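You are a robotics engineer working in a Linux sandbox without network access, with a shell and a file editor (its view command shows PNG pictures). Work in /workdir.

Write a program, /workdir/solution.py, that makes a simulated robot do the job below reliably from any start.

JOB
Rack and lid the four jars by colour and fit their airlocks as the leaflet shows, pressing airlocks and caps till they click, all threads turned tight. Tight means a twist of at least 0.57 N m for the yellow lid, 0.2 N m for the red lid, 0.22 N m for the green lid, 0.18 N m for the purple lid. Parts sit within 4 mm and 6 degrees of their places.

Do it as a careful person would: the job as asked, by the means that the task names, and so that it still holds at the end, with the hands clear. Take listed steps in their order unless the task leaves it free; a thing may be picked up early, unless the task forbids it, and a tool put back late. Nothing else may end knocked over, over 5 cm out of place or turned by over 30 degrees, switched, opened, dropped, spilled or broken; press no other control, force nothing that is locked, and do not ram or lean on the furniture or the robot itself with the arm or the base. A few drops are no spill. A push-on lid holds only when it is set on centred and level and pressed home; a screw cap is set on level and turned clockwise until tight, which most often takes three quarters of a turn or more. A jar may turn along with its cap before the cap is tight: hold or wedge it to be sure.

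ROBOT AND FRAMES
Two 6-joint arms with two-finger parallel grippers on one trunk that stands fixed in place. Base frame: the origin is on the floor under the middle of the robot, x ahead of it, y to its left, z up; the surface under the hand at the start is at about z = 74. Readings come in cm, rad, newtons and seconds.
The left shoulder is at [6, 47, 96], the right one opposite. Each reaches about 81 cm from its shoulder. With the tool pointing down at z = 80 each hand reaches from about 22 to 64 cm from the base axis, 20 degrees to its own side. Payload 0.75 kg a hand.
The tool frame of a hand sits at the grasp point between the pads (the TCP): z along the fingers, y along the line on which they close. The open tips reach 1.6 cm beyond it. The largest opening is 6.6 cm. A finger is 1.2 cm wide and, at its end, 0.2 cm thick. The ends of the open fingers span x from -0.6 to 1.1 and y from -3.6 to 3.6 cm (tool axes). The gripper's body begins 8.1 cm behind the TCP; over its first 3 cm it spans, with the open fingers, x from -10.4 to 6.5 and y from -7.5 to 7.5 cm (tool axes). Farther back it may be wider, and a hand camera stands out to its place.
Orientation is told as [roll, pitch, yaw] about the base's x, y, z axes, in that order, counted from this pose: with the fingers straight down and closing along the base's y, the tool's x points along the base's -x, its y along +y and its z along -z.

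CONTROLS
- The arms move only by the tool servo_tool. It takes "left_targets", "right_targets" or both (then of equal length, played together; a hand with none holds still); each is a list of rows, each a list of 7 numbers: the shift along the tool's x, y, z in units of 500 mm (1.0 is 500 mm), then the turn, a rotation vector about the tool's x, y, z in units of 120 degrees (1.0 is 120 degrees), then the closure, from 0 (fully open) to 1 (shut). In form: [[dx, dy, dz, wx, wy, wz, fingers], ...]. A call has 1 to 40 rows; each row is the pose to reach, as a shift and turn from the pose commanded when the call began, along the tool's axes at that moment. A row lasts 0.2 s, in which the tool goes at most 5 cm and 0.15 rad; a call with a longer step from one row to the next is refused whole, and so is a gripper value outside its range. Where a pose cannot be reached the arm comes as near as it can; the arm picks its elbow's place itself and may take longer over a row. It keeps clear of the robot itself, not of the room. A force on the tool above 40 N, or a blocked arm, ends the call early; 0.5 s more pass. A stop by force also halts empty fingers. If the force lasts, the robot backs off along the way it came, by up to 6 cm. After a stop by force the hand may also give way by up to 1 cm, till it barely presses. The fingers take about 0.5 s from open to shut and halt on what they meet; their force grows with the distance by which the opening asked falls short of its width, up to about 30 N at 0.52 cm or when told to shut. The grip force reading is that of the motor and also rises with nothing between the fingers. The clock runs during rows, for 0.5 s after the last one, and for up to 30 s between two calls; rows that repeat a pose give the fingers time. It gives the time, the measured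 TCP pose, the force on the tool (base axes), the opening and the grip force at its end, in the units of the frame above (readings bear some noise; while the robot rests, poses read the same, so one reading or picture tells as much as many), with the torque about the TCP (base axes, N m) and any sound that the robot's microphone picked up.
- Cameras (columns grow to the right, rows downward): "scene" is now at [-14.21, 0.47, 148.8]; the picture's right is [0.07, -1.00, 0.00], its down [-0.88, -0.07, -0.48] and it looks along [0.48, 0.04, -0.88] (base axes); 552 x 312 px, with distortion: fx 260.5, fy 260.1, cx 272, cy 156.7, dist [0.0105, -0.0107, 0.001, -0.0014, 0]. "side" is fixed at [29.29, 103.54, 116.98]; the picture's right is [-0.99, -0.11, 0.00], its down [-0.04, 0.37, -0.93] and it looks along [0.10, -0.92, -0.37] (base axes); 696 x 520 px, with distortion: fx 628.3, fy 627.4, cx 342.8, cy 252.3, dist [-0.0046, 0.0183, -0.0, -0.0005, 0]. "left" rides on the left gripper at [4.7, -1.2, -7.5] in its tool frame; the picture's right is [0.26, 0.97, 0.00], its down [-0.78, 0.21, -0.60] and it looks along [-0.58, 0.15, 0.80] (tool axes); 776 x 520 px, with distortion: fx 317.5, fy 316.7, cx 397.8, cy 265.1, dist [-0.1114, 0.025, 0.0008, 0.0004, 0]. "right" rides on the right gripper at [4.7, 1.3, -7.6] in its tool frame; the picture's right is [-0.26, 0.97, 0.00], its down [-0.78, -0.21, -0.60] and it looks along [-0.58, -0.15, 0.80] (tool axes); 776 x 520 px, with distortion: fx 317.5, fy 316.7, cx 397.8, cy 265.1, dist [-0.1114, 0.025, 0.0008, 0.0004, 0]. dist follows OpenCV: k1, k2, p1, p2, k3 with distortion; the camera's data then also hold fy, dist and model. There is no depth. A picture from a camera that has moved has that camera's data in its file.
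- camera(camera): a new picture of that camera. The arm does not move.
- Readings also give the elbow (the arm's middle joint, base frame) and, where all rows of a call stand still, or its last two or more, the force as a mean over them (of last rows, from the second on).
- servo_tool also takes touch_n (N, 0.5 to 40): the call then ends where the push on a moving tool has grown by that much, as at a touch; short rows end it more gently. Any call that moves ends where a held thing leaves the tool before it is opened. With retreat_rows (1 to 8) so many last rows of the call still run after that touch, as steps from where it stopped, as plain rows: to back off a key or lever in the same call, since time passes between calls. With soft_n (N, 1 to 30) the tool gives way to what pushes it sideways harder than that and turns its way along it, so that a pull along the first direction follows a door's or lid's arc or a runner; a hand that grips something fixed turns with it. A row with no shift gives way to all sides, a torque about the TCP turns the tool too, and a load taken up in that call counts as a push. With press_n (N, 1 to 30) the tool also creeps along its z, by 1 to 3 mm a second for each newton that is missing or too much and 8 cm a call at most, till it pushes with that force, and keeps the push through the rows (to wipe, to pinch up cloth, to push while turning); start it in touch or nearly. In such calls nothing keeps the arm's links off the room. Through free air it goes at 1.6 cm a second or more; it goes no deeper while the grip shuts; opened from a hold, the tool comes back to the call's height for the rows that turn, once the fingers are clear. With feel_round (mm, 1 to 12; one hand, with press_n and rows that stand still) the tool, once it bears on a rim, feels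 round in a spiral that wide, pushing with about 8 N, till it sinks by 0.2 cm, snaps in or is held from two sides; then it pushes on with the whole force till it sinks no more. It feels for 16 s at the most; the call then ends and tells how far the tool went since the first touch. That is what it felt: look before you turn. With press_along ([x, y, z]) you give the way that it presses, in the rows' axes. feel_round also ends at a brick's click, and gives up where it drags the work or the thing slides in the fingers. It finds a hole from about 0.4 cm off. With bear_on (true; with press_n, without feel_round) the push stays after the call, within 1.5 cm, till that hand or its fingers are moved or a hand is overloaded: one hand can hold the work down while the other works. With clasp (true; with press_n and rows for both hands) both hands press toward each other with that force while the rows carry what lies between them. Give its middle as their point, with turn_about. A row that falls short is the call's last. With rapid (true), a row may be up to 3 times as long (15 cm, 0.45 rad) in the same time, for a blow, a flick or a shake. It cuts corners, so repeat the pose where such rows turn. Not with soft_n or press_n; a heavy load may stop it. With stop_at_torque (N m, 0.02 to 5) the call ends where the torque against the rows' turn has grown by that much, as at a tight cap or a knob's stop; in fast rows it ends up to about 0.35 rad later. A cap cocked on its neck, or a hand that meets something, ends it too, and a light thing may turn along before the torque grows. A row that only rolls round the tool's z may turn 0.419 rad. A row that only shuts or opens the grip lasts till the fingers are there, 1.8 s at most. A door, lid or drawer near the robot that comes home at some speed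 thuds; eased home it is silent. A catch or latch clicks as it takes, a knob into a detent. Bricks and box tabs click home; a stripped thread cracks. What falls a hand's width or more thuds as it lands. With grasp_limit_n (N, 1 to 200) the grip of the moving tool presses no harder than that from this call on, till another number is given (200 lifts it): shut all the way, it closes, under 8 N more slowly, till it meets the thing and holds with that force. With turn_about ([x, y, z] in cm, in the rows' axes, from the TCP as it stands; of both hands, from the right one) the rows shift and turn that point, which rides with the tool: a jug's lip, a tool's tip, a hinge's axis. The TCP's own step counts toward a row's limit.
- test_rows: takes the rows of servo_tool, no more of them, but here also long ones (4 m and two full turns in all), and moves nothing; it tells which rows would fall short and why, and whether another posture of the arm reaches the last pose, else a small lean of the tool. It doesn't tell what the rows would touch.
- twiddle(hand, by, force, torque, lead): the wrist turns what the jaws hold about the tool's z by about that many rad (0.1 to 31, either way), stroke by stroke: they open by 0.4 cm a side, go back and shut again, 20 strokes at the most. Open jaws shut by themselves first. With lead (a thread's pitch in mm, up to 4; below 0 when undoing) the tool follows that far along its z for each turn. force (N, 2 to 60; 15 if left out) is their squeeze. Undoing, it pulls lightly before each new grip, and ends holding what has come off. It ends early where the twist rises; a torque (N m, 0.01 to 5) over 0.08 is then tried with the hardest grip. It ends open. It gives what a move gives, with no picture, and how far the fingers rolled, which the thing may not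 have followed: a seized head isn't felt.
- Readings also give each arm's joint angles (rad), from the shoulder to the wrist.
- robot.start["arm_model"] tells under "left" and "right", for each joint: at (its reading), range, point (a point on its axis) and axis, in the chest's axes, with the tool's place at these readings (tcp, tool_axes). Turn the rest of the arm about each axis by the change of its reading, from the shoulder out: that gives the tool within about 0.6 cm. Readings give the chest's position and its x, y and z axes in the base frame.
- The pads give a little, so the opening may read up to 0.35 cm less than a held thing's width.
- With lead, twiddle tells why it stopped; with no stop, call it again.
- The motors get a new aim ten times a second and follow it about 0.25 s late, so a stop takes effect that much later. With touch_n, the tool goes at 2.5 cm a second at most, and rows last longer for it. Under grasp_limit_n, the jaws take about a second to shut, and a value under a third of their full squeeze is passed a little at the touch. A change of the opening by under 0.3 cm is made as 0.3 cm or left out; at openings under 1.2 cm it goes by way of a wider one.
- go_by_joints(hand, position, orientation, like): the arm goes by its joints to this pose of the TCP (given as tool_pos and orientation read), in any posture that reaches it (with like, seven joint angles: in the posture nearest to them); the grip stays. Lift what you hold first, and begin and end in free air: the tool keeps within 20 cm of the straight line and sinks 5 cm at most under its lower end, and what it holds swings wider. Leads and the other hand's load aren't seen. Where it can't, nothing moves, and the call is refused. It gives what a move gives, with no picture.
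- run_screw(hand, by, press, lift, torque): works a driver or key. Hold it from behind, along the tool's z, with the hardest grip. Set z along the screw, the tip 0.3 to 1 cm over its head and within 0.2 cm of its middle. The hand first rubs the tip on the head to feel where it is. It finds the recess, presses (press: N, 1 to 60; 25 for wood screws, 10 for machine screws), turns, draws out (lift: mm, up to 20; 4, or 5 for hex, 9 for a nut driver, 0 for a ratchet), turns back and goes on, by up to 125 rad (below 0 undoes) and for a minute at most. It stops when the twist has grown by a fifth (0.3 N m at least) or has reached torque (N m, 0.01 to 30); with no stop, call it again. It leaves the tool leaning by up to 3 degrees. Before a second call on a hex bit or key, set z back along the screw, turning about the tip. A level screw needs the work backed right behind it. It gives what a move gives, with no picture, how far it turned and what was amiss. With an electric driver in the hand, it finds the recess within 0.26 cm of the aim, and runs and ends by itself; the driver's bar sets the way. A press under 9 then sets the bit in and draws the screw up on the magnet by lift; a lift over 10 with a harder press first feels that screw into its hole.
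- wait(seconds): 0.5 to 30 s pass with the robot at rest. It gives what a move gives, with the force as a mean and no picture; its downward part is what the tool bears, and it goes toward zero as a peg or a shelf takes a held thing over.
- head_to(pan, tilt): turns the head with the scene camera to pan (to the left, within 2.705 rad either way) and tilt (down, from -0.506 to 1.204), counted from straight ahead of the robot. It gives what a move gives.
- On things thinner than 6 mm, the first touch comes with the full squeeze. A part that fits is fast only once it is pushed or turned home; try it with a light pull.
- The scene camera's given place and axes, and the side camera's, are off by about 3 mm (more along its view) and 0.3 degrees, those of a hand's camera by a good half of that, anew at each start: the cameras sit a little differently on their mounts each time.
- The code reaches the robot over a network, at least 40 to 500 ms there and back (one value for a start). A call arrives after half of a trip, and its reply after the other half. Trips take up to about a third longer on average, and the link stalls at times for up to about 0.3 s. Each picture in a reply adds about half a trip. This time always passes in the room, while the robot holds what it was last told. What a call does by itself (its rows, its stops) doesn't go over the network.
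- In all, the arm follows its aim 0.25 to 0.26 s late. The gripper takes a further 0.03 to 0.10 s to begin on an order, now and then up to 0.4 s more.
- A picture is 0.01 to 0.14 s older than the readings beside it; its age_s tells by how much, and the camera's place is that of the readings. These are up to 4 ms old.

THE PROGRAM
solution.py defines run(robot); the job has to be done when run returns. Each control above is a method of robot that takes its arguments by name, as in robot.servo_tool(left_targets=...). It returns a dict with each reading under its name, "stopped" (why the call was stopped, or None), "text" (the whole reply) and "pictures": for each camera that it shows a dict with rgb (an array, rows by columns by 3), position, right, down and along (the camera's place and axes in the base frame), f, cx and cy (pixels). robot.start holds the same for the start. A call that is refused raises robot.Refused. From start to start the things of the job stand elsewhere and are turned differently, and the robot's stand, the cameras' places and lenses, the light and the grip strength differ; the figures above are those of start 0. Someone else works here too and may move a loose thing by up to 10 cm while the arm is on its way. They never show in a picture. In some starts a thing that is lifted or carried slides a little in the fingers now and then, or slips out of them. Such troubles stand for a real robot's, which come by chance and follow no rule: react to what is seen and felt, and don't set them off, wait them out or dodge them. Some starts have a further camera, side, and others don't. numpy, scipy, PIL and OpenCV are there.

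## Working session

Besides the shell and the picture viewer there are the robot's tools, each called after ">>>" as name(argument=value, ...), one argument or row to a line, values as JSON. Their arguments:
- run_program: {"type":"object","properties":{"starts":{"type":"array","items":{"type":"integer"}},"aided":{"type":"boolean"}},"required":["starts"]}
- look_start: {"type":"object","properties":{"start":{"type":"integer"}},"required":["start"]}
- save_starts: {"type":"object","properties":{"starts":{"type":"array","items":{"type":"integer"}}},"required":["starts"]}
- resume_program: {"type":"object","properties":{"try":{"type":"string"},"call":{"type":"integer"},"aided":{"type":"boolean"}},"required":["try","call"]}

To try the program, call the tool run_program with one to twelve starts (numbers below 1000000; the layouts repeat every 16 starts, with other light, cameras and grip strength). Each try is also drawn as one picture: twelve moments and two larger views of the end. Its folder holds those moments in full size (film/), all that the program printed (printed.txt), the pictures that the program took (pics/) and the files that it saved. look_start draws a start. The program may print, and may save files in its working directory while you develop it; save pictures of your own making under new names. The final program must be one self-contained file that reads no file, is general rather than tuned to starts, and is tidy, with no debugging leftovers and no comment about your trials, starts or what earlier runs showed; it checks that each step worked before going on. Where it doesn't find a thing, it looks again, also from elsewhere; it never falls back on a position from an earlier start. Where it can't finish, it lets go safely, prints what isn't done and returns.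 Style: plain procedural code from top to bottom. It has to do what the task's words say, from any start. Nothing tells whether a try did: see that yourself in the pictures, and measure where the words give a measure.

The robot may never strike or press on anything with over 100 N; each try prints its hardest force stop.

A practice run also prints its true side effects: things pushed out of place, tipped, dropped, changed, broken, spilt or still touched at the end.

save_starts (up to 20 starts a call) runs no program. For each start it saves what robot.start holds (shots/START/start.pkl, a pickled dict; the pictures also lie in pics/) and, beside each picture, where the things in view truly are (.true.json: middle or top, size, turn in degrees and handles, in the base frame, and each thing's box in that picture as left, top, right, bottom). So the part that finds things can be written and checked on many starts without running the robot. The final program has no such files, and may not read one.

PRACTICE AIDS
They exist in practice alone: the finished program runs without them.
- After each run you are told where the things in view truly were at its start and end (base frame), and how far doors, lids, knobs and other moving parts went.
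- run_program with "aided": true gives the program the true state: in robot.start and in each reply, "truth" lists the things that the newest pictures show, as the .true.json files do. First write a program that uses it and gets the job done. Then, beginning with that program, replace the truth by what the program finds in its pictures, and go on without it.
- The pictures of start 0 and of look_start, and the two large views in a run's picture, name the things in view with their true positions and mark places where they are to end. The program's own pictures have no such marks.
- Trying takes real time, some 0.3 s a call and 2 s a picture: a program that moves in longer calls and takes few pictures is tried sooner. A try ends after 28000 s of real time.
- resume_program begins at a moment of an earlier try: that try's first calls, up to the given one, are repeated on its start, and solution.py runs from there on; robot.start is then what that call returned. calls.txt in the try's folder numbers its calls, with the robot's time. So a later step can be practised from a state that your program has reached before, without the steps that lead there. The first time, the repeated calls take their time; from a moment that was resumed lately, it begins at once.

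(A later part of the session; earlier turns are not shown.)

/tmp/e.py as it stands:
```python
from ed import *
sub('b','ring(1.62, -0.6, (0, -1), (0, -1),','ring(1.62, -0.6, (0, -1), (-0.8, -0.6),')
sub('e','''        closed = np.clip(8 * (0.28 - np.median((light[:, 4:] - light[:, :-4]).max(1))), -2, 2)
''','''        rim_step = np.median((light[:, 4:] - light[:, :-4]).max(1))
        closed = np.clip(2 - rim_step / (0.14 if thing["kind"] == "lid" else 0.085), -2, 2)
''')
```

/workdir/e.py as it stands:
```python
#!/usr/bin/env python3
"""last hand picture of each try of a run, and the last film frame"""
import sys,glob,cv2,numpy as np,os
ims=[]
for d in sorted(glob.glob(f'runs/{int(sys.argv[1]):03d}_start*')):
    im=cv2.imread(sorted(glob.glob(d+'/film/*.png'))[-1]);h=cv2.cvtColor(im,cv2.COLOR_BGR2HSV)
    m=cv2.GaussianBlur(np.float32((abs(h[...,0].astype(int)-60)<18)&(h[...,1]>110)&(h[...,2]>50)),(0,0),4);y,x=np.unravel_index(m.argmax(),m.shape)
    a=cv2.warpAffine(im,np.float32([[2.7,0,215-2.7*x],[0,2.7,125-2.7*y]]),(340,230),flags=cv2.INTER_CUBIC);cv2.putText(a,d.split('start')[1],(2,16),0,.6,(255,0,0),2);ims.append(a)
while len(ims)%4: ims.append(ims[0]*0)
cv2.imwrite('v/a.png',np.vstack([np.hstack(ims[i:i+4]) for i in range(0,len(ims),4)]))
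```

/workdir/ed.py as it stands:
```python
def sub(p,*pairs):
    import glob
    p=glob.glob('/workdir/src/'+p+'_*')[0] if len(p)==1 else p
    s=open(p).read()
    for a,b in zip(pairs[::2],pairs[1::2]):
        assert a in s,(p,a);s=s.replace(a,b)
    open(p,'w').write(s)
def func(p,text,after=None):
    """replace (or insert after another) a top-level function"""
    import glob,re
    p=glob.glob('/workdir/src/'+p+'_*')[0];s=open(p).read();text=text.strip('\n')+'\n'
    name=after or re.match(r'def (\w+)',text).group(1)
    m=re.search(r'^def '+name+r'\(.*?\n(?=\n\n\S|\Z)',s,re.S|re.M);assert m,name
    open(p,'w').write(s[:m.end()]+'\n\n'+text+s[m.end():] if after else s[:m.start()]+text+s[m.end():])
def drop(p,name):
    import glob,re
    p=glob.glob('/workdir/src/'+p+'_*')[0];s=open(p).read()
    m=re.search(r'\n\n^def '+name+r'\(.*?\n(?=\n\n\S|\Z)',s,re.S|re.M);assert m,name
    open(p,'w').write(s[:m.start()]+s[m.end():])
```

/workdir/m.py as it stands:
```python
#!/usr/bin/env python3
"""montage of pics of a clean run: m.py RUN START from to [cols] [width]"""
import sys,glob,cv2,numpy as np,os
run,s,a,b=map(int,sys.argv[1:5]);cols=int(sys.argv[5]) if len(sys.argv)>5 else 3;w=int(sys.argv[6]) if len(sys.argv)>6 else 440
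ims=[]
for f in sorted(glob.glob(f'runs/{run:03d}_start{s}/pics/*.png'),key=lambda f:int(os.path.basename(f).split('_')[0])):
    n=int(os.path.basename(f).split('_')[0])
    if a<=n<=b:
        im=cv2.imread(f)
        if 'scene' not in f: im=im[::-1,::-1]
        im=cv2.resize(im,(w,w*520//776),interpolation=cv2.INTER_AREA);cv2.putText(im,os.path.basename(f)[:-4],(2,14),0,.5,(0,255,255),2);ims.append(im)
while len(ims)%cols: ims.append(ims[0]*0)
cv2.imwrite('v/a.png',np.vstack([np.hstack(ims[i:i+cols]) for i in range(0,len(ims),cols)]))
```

View /workdir/v/b.png

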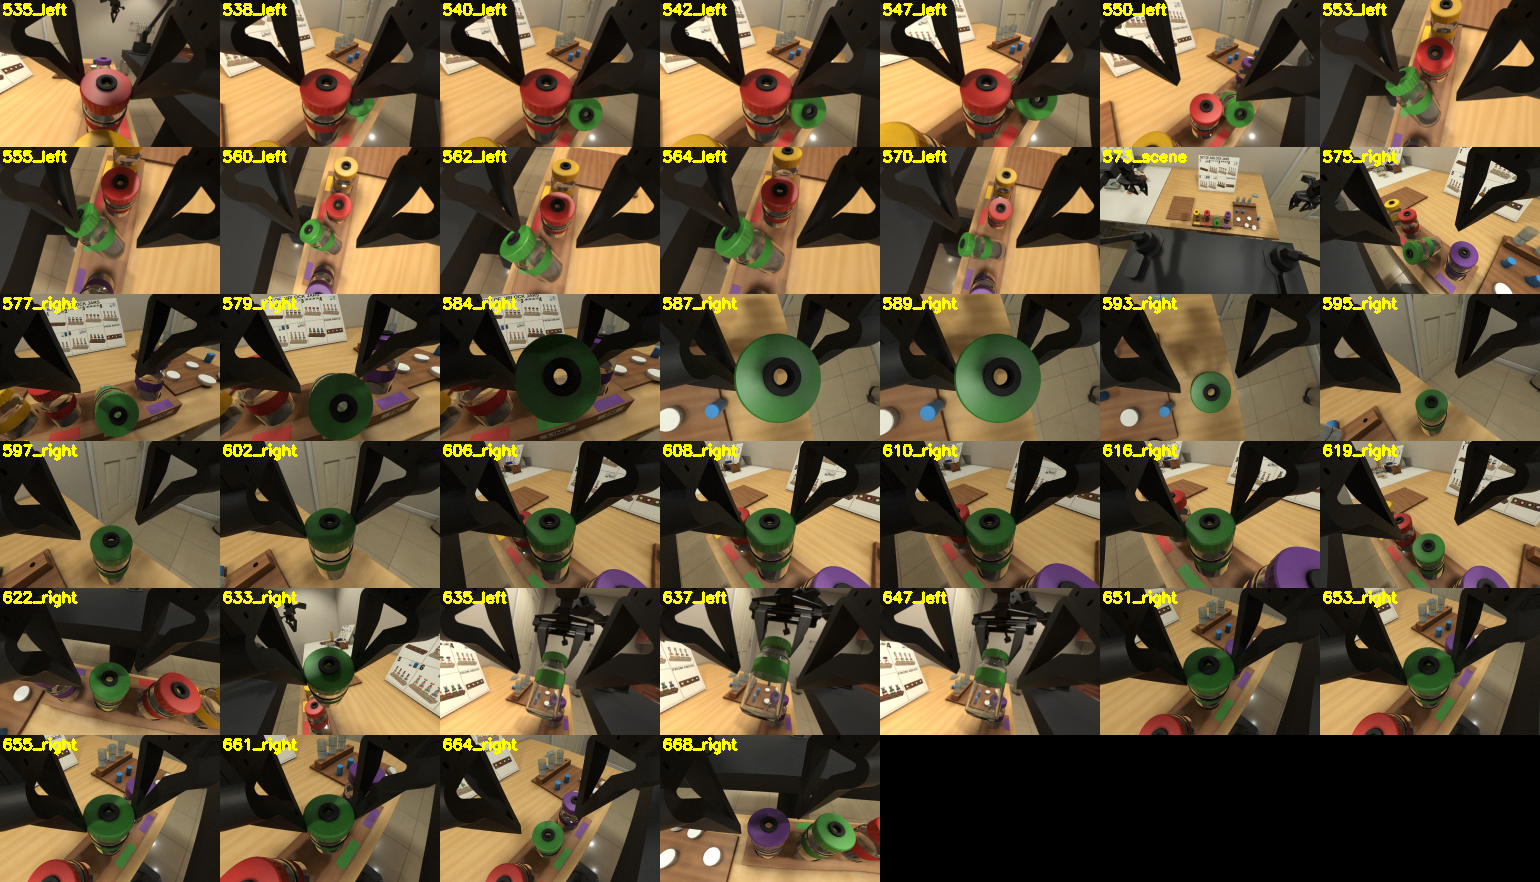

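View /workdir/v/c.png

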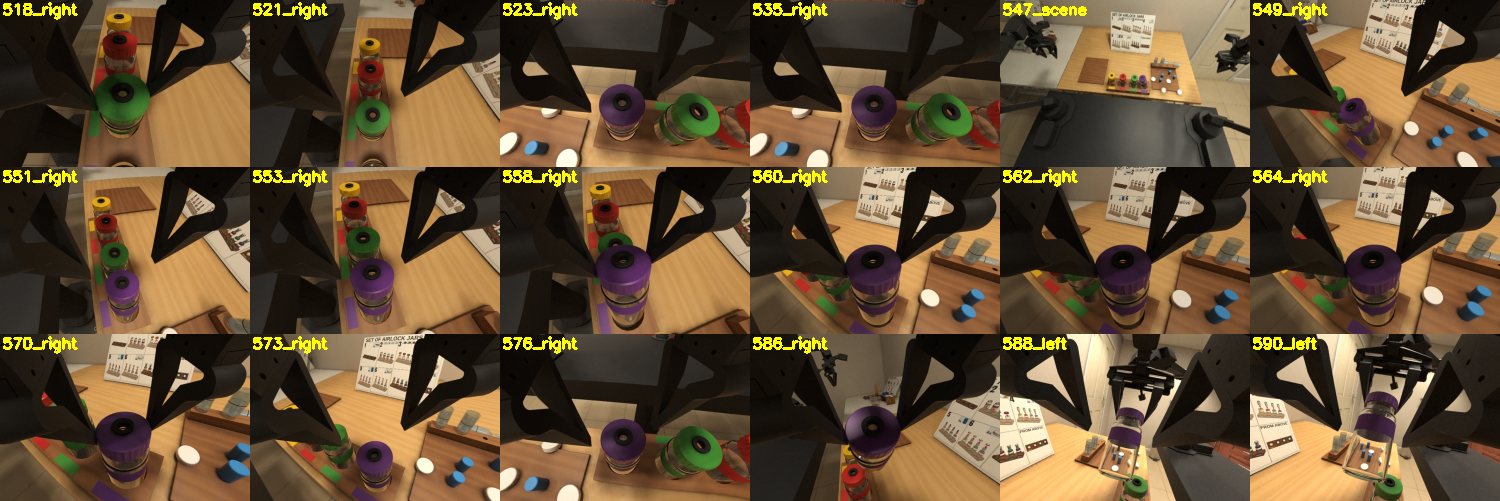

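View /workdir/v/a.png

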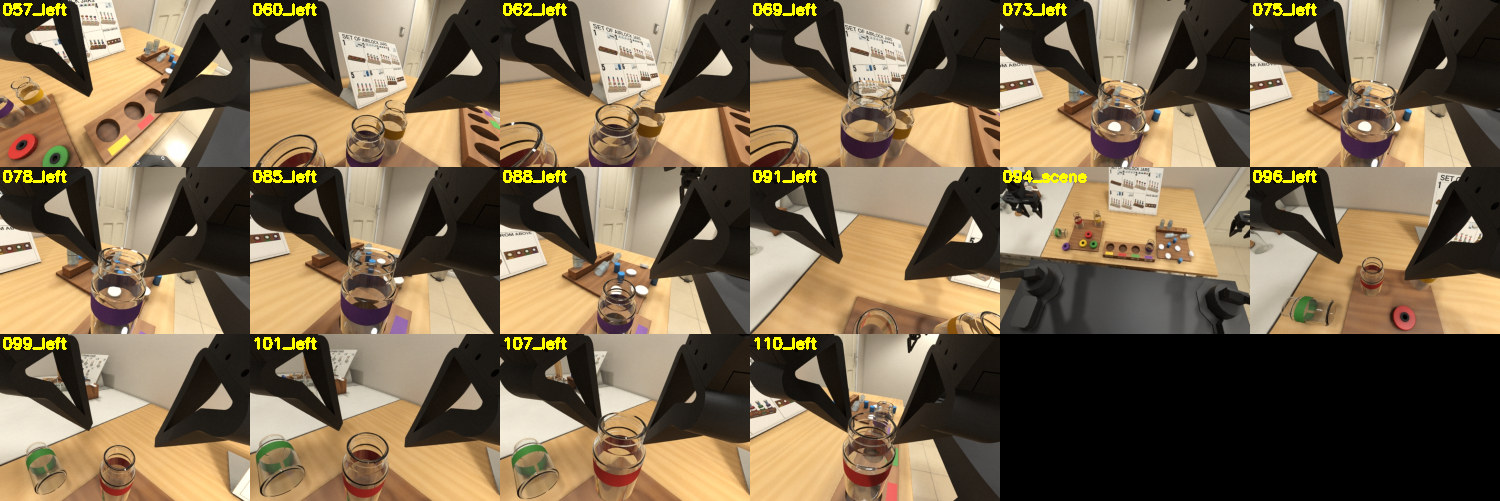

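>>> run_program(
  starts=[616,617,618,619],
  aided=false,
)

```text
start 616: the program ran to its end; ended at 1839 s after 982 calls; force stops 0; side effects: none; picture: runs/032_start616/film.png
truly, at the start (base frame, cm): jar rack middle [49.6, 12.0, 75.8], turned -90.0 degrees; yellow banded jar middle [53.4, 37.2, 80.5], turned -90.0 degrees; blue float middle [47.6, -24.8, 76.7], turned 76.0 degrees; red banded jar middle [67.4, 52.3, 76.8], turned -89.0 degrees; blue float middle [47.1, -14.3, 76.7], turned -132.0 degrees; green banded jar middle [44.5, 48.2, 80.5], turned -89.0 degrees; blue float middle [32.5, -11.3, 76.7], turned -157.0 degrees; purple banded jar middle [53.4, 45.0, 80.5], turned -90.0 degrees; blue float middle [41.7, -31.0, 76.7], turned 153.0 degrees; yellow lid middle [35.8, 45.0, 75.9], turned -90.0 degrees; clear airlock middle [53.1, -12.3, 79.8], turned -90.0 degrees; white dust cap middle [40.9, -12.4, 75.6], turned 125.0 degrees; red lid middle [44.6, 37.2, 75.9], turned -90.0 degrees; clear airlock middle [53.1, -18.1, 79.8], turned -90.0 degrees; white dust cap middle [34.6, -18.1, 75.6], turned -90.0 degrees; green lid middle [35.8, 37.2, 75.9], turned -90.0 degrees
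truly, at the end (base frame, cm): jar rack middle [49.1, 11.9, 75.8], turned -91.0 degrees; yellow banded jar middle [49.8, 25.5, 80.5], turned -166.0 degrees; blue float middle [49.4, 16.5, 90.2], turned 72.0 degrees; red banded jar middle [49.7, 16.4, 80.5], turned -49.0 degrees; blue float middle [49.4, 7.5, 90.2], turned -171.0 degrees; green banded jar middle [49.5, 7.4, 80.5], turned -178.0 degrees; blue float middle [50.0, 25.3, 90.2], turned 140.0 degrees; purple banded jar middle [49.3, -1.4, 80.5], turned 12.0 degrees; blue float middle [49.3, -1.4, 90.2], turned 120.0 degrees; yellow lid middle [49.8, 25.5, 85.7], turned -177.0 degrees; clear airlock middle [49.8, 25.5, 88.7], turned -97.0 degrees; white dust cap middle [49.5, 7.4, 92.9], turned 29.0 degrees; red lid middle [49.7, 16.4, 85.7], turned 178.0 degrees; clear airlock middle [49.7, 16.4, 88.7], turned -108.0 degrees; white dust cap middle [49.8, 25.5, 92.9], turned -123.0 degrees; green lid middle [49.5, 7.4, 85.7], turned -97.0 degrees

start 617: the program ran to its end; ended at 1740 s after 895 calls; force stops 0; side effects: none; picture: runs/032_start617/film.png
truly, at the start (base frame, cm): jar rack middle [40.0, 7.1, 75.8], turned -94.0 degrees; yellow banded jar middle [48.4, 32.2, 80.5], turned -90.0 degrees; blue float middle [40.7, -18.4, 76.7], turned 46.0 degrees; red banded jar middle [56.5, 47.0, 79.5], turned -173.0 degrees; blue float middle [40.2, -24.0, 76.7], turned 9.0 degrees; green banded jar middle [39.9, 42.0, 80.5], turned -1.0 degrees; blue float middle [40.1, -28.9, 76.7], turned -90.0 degrees; purple banded jar middle [48.4, 40.0, 80.5], turned -90.0 degrees; blue float middle [54.0, -26.6, 75.7], turned 1.0 degrees; yellow lid middle [30.8, 40.0, 75.9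], turned -90.0 degrees; clear airlock middle [48.1, -17.3, 79.8], turned -90.0 degrees; white dust cap middle [34.1, -17.3, 75.6], turned -90.0 degrees; red lid middle [37.5, 32.1, 75.9], turned -87.0 degrees; clear airlock middle [48.1, -23.1, 79.8], turned -90.0 degrees; white dust cap middle [27.3, -27.2, 75.6], turned -154.0 degrees; green lid middle [30.8, 32.2, 75.9], turned -90.0 degrees
truly, at the end (base frame, cm): jar rack middle [39.2, 7.6, 75.8], turned -95.0 degrees; yellow banded jar middle [41.0, 20.9, 80.5], turned -107.0 degrees; blue float middle [39.4, 2.9, 90.2], turned -5.0 degrees; red banded jar middle [40.1, 12.0, 80.5], turned 122.0 degrees; blue float middle [41.2, 21.1, 90.2], turned -42.0 degrees; green banded jar middle [39.3, 2.9, 80.5], turned -114.0 degrees; blue float middle [38.4, -5.9, 90.2], turned -142.0 degrees; purple banded jar middle [38.6, -5.9, 80.5], turned -98.0 degrees; blue float middle [40.2, 12.1, 90.2], turned -29.0 degrees; yellow lid middle [41.0, 20.9, 85.7], turned 56.0 degrees; clear airlock middle [41.0, 20.9, 88.7], turned -64.0 degrees; white dust cap middle [40.1, 12.0, 92.9], turned -139.0 degrees; red lid middle [40.1, 12.0, 85.7], turned -134.0 degrees; clear airlock middle [40.1, 12.0, 88.7], turned -5.0 degrees; white dust cap middle [38.6, -5.9, 92.9], turned 80.0 degrees; green lid middle [39.3, 2.9, 85.7], turned -168.0 degrees

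start 618: the program ran to its end; ended at 1559 s after 878 calls; force stops 0; side effects: none; picture: runs/032_start618/film.png
truly, at the start (base frame, cm): jar rack middle [39.9, 7.3, 75.8], turned -76.0 degrees; yellow banded jar middle [48.4, 32.2, 80.5], turned -90.0 degrees; blue float middle [40.1, -17.3, 76.7], turned -90.0 degrees; red banded jar middle [51.7, 48.2, 80.5], turned -80.0 degrees; blue float middle [32.6, -15.2, 76.7], turned 27.0 degrees; green banded jar middle [39.6, 47.8, 80.5], turned -90.0 degrees; blue float middle [27.0, -27.9, 76.7], turned 99.0 degrees; purple banded jar middle [48.4, 40.0, 80.5], turned -90.0 degrees; blue float middle [44.1, -37.0, 76.7], turned 50.0 degrees; yellow lid middle [30.8, 40.0, 75.9], turned -90.0 degrees; clear airlock middle [48.1, -17.3, 79.8], turned -90.0 degrees; white dust cap middle [35.0, -20.8, 75.6], turned 83.0 degrees; red lid middle [39.9, 38.3, 75.9], turned 40.0 degrees; clear airlock middle [51.9, -23.6, 76.6], turned 173.0 degrees; white dust cap middle [29.6, -23.1, 75.6], turned -90.0 degrees; green lid middle [31.0, 33.3, 75.9], turned -92.0 degrees
truly, at the end (base frame, cm): jar rack middle [39.5, 7.6, 75.8], turned -77.0 degrees; yellow banded jar middle [37.0, 21.0, 80.5], turned -92.0 degrees; blue float middle [39.1, 12.1, 90.2], turned -110.0 degrees; red banded jar middle [39.1, 12.3, 80.5], turned 152.0 degrees; blue float middle [41.0, 3.4, 90.2], turned -24.0 degrees; green banded jar middle [41.0, 3.5, 80.5], turned -78.0 degrees; blue float middle [36.9, 20.8, 90.2], turned 29.0 degrees; purple banded jar middle [43.2, -5.4, 80.5], turned -79.0 degrees; blue float middle [43.0, -5.5, 90.2], turned -101.0 degrees; yellow lid middle [37.0, 21.0,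 85.7], turned -64.0 degrees; clear airlock middle [39.1, 12.3, 88.7], turned -5.0 degrees; white dust cap middle [41.0, 3.5, 92.9], turned -115.0 degrees; red lid middle [39.1, 12.3, 85.7], turned 96.0 degrees; clear airlock middle [43.2, -5.4, 88.7], turned -147.0 degrees; white dust cap middle [43.2, -5.4, 92.9], turned -142.0 degrees; green lid middle [41.0, 3.5, 85.7], turned 11.0 degrees

start 619: the program ran to its end; ended at 1693 s after 1016 calls; force stops 0; side effects: none; picture: runs/032_start619/film.png
truly, at the start (base frame, cm): jar rack middle [40.6, 8.3, 75.8], turned -88.0 degrees; yellow banded jar middle [48.4, 32.2, 80.5], turned -90.0 degrees; blue float middle [41.4, -16.2, 76.7], turned 32.0 degrees; red banded jar middle [61.4, 52.5, 76.8], turned -68.0 degrees; blue float middle [41.5, -28.4, 76.7], turned -134.0 degrees; green banded jar middle [39.6, 41.8, 80.5], turned -2.0 degrees; blue float middle [24.8, -29.2, 75.1], turned -87.0 degrees; purple banded jar middle [48.4, 40.0, 80.5], turned -90.0 degrees; blue float middle [54.1, -37.7, 75.7], turned -163.0 degrees; yellow lid middle [30.8, 40.0, 75.9], turned -90.0 degrees; clear airlock middle [48.1, -17.3, 79.8], turned -90.0 degrees; white dust cap middle [34.1, -17.3, 75.6], turned -90.0 degrees; red lid middle [39.8, 33.9, 75.9], turned 41.0 degrees; clear airlock middle [48.1, -23.1, 79.8], turned -90.0 degrees; white dust cap middle [29.6, -23.1, 75.6], turned -90.0 degrees; green lid middle [30.8, 32.2, 75.9], turned -90.0 degrees
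truly, at the end (base frame, cm): jar rack middle [40.1, 8.3, 75.8], turned -89.0 degrees; yellow banded jar middle [40.4, 21.7, 80.5], turned -100.0 degrees; blue float middle [40.5, 3.7, 90.2], turned 106.0 degrees; red banded jar middle [40.5, 12.7, 80.5], turned -87.0 degrees; blue float middle [40.4, 22.0, 90.2], turned 179.0 degrees; green banded jar middle [40.7, 3.8, 80.5], turned -81.0 degrees; blue float middle [40.9, -5.5, 90.2], turned 106.0 degrees; purple banded jar middle [40.9, -5.3, 80.5], turned -76.0 degrees; blue float middle [40.5, 12.9, 90.2], turned -51.0 degrees; yellow lid middle [40.4, 21.7, 85.7], turned -74.0 degrees; clear airlock middle [40.4, 21.7, 88.7], turned -61.0 degrees; white dust cap middle [40.5, 12.7, 92.9], turned -134.0 degrees; red lid middle [40.5, 12.7, 85.7], turned -32.0 degrees; clear airlock middle [40.5, 12.7, 88.7], turned 15.0 degrees; white dust cap middle [40.9, -5.3, 92.9], turned -150.0 degrees; green lid middle [40.7, 3.8, 85.7], turned -148.0 degrees
```

```bash
cd /workdir; for d in runs/032_start*; do echo "$d: printed=[$(head -3 $d/printed.txt)] head_to at: $(grep head_to $d/calls.txt | cut -d' ' -f1 | tr '\n' ' ') scenes: $(ls $d/pics | grep scene.png | tr '\n' ' ')"; done; cmp solution.py runs/032_start616/solution.py && cmp solution.py runs/031_start604/solution.py && echo same file; grep -n "^import\|^from" solution.py; grep -n -i "trial\b\|start [0-9]\|debug\|truth\|earlier run" solution.py; ./e.py 32
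```

```text
runs/032_start616: printed=[] head_to at: 3 27 60  scenes: 000_scene.png 005_scene.png 035_scene.png 077_scene.png 
runs/032_start617: printed=[] head_to at: 3 27 567  scenes: 000_scene.png 005_scene.png 037_scene.png 623_scene.png 
runs/032_start618: printed=[] head_to at: 3 92  scenes: 000_scene.png 005_scene.png 115_scene.png 
runs/032_start619: printed=[] head_to at: 3 27  scenes: 000_scene.png 005_scene.png 035_scene.png 
same file
5:import re
7:import cv2
8:import numpy as np
999:    trial, total = dict(thing, pose=frame), np.zeros(6)
1002:        edges = matched_edges(view, trial, reach)
1004:            step = solve_edges(pose_slopes(edges, trial["pose"][:3, 3]), edges["offset"], edges["score"],
1007:            trial["pose"] = nudged(trial["pose"], step)
1008:    return rate(view, trial)
```

View /workdir/v/a.png

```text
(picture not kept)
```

```bash
cd /workdir && ./m.py 32 616 56 92 7 220; cp v/a.png v/b.png; ./m.py 32 617 600 640 7 220; cp v/a.png v/c.png; ./m.py 32 618 96 130 7 220; python3 -c "
import cv2,numpy as np
cv2.imwrite('v/d.png',np.vstack([cv2.imread(f'v/{n}.png') for n in 'bca']))"
```

```text
(no output)
```

View /workdir/v/d.png

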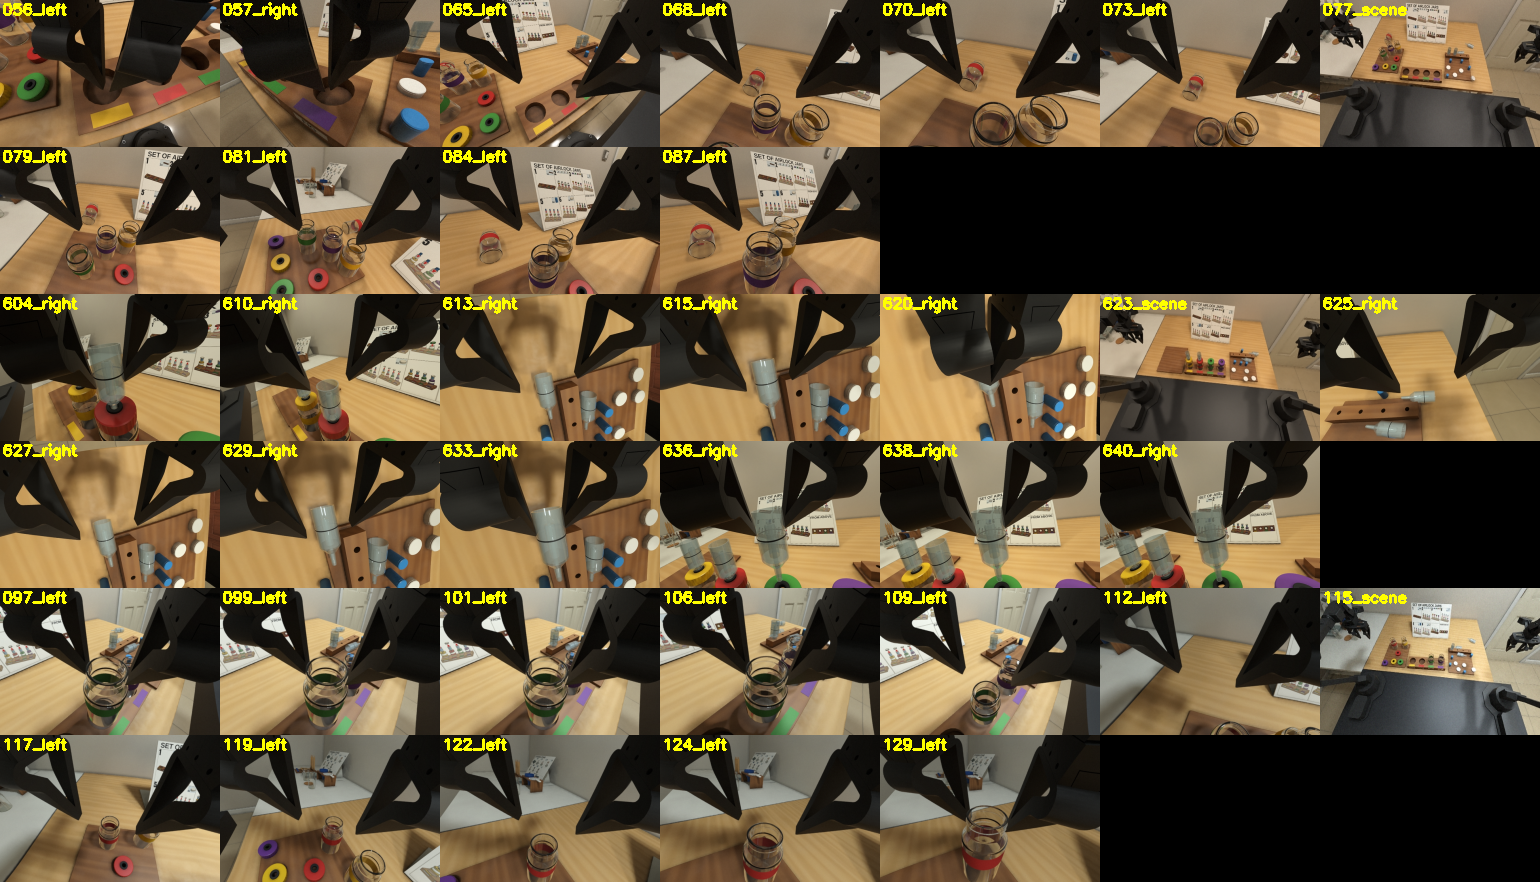

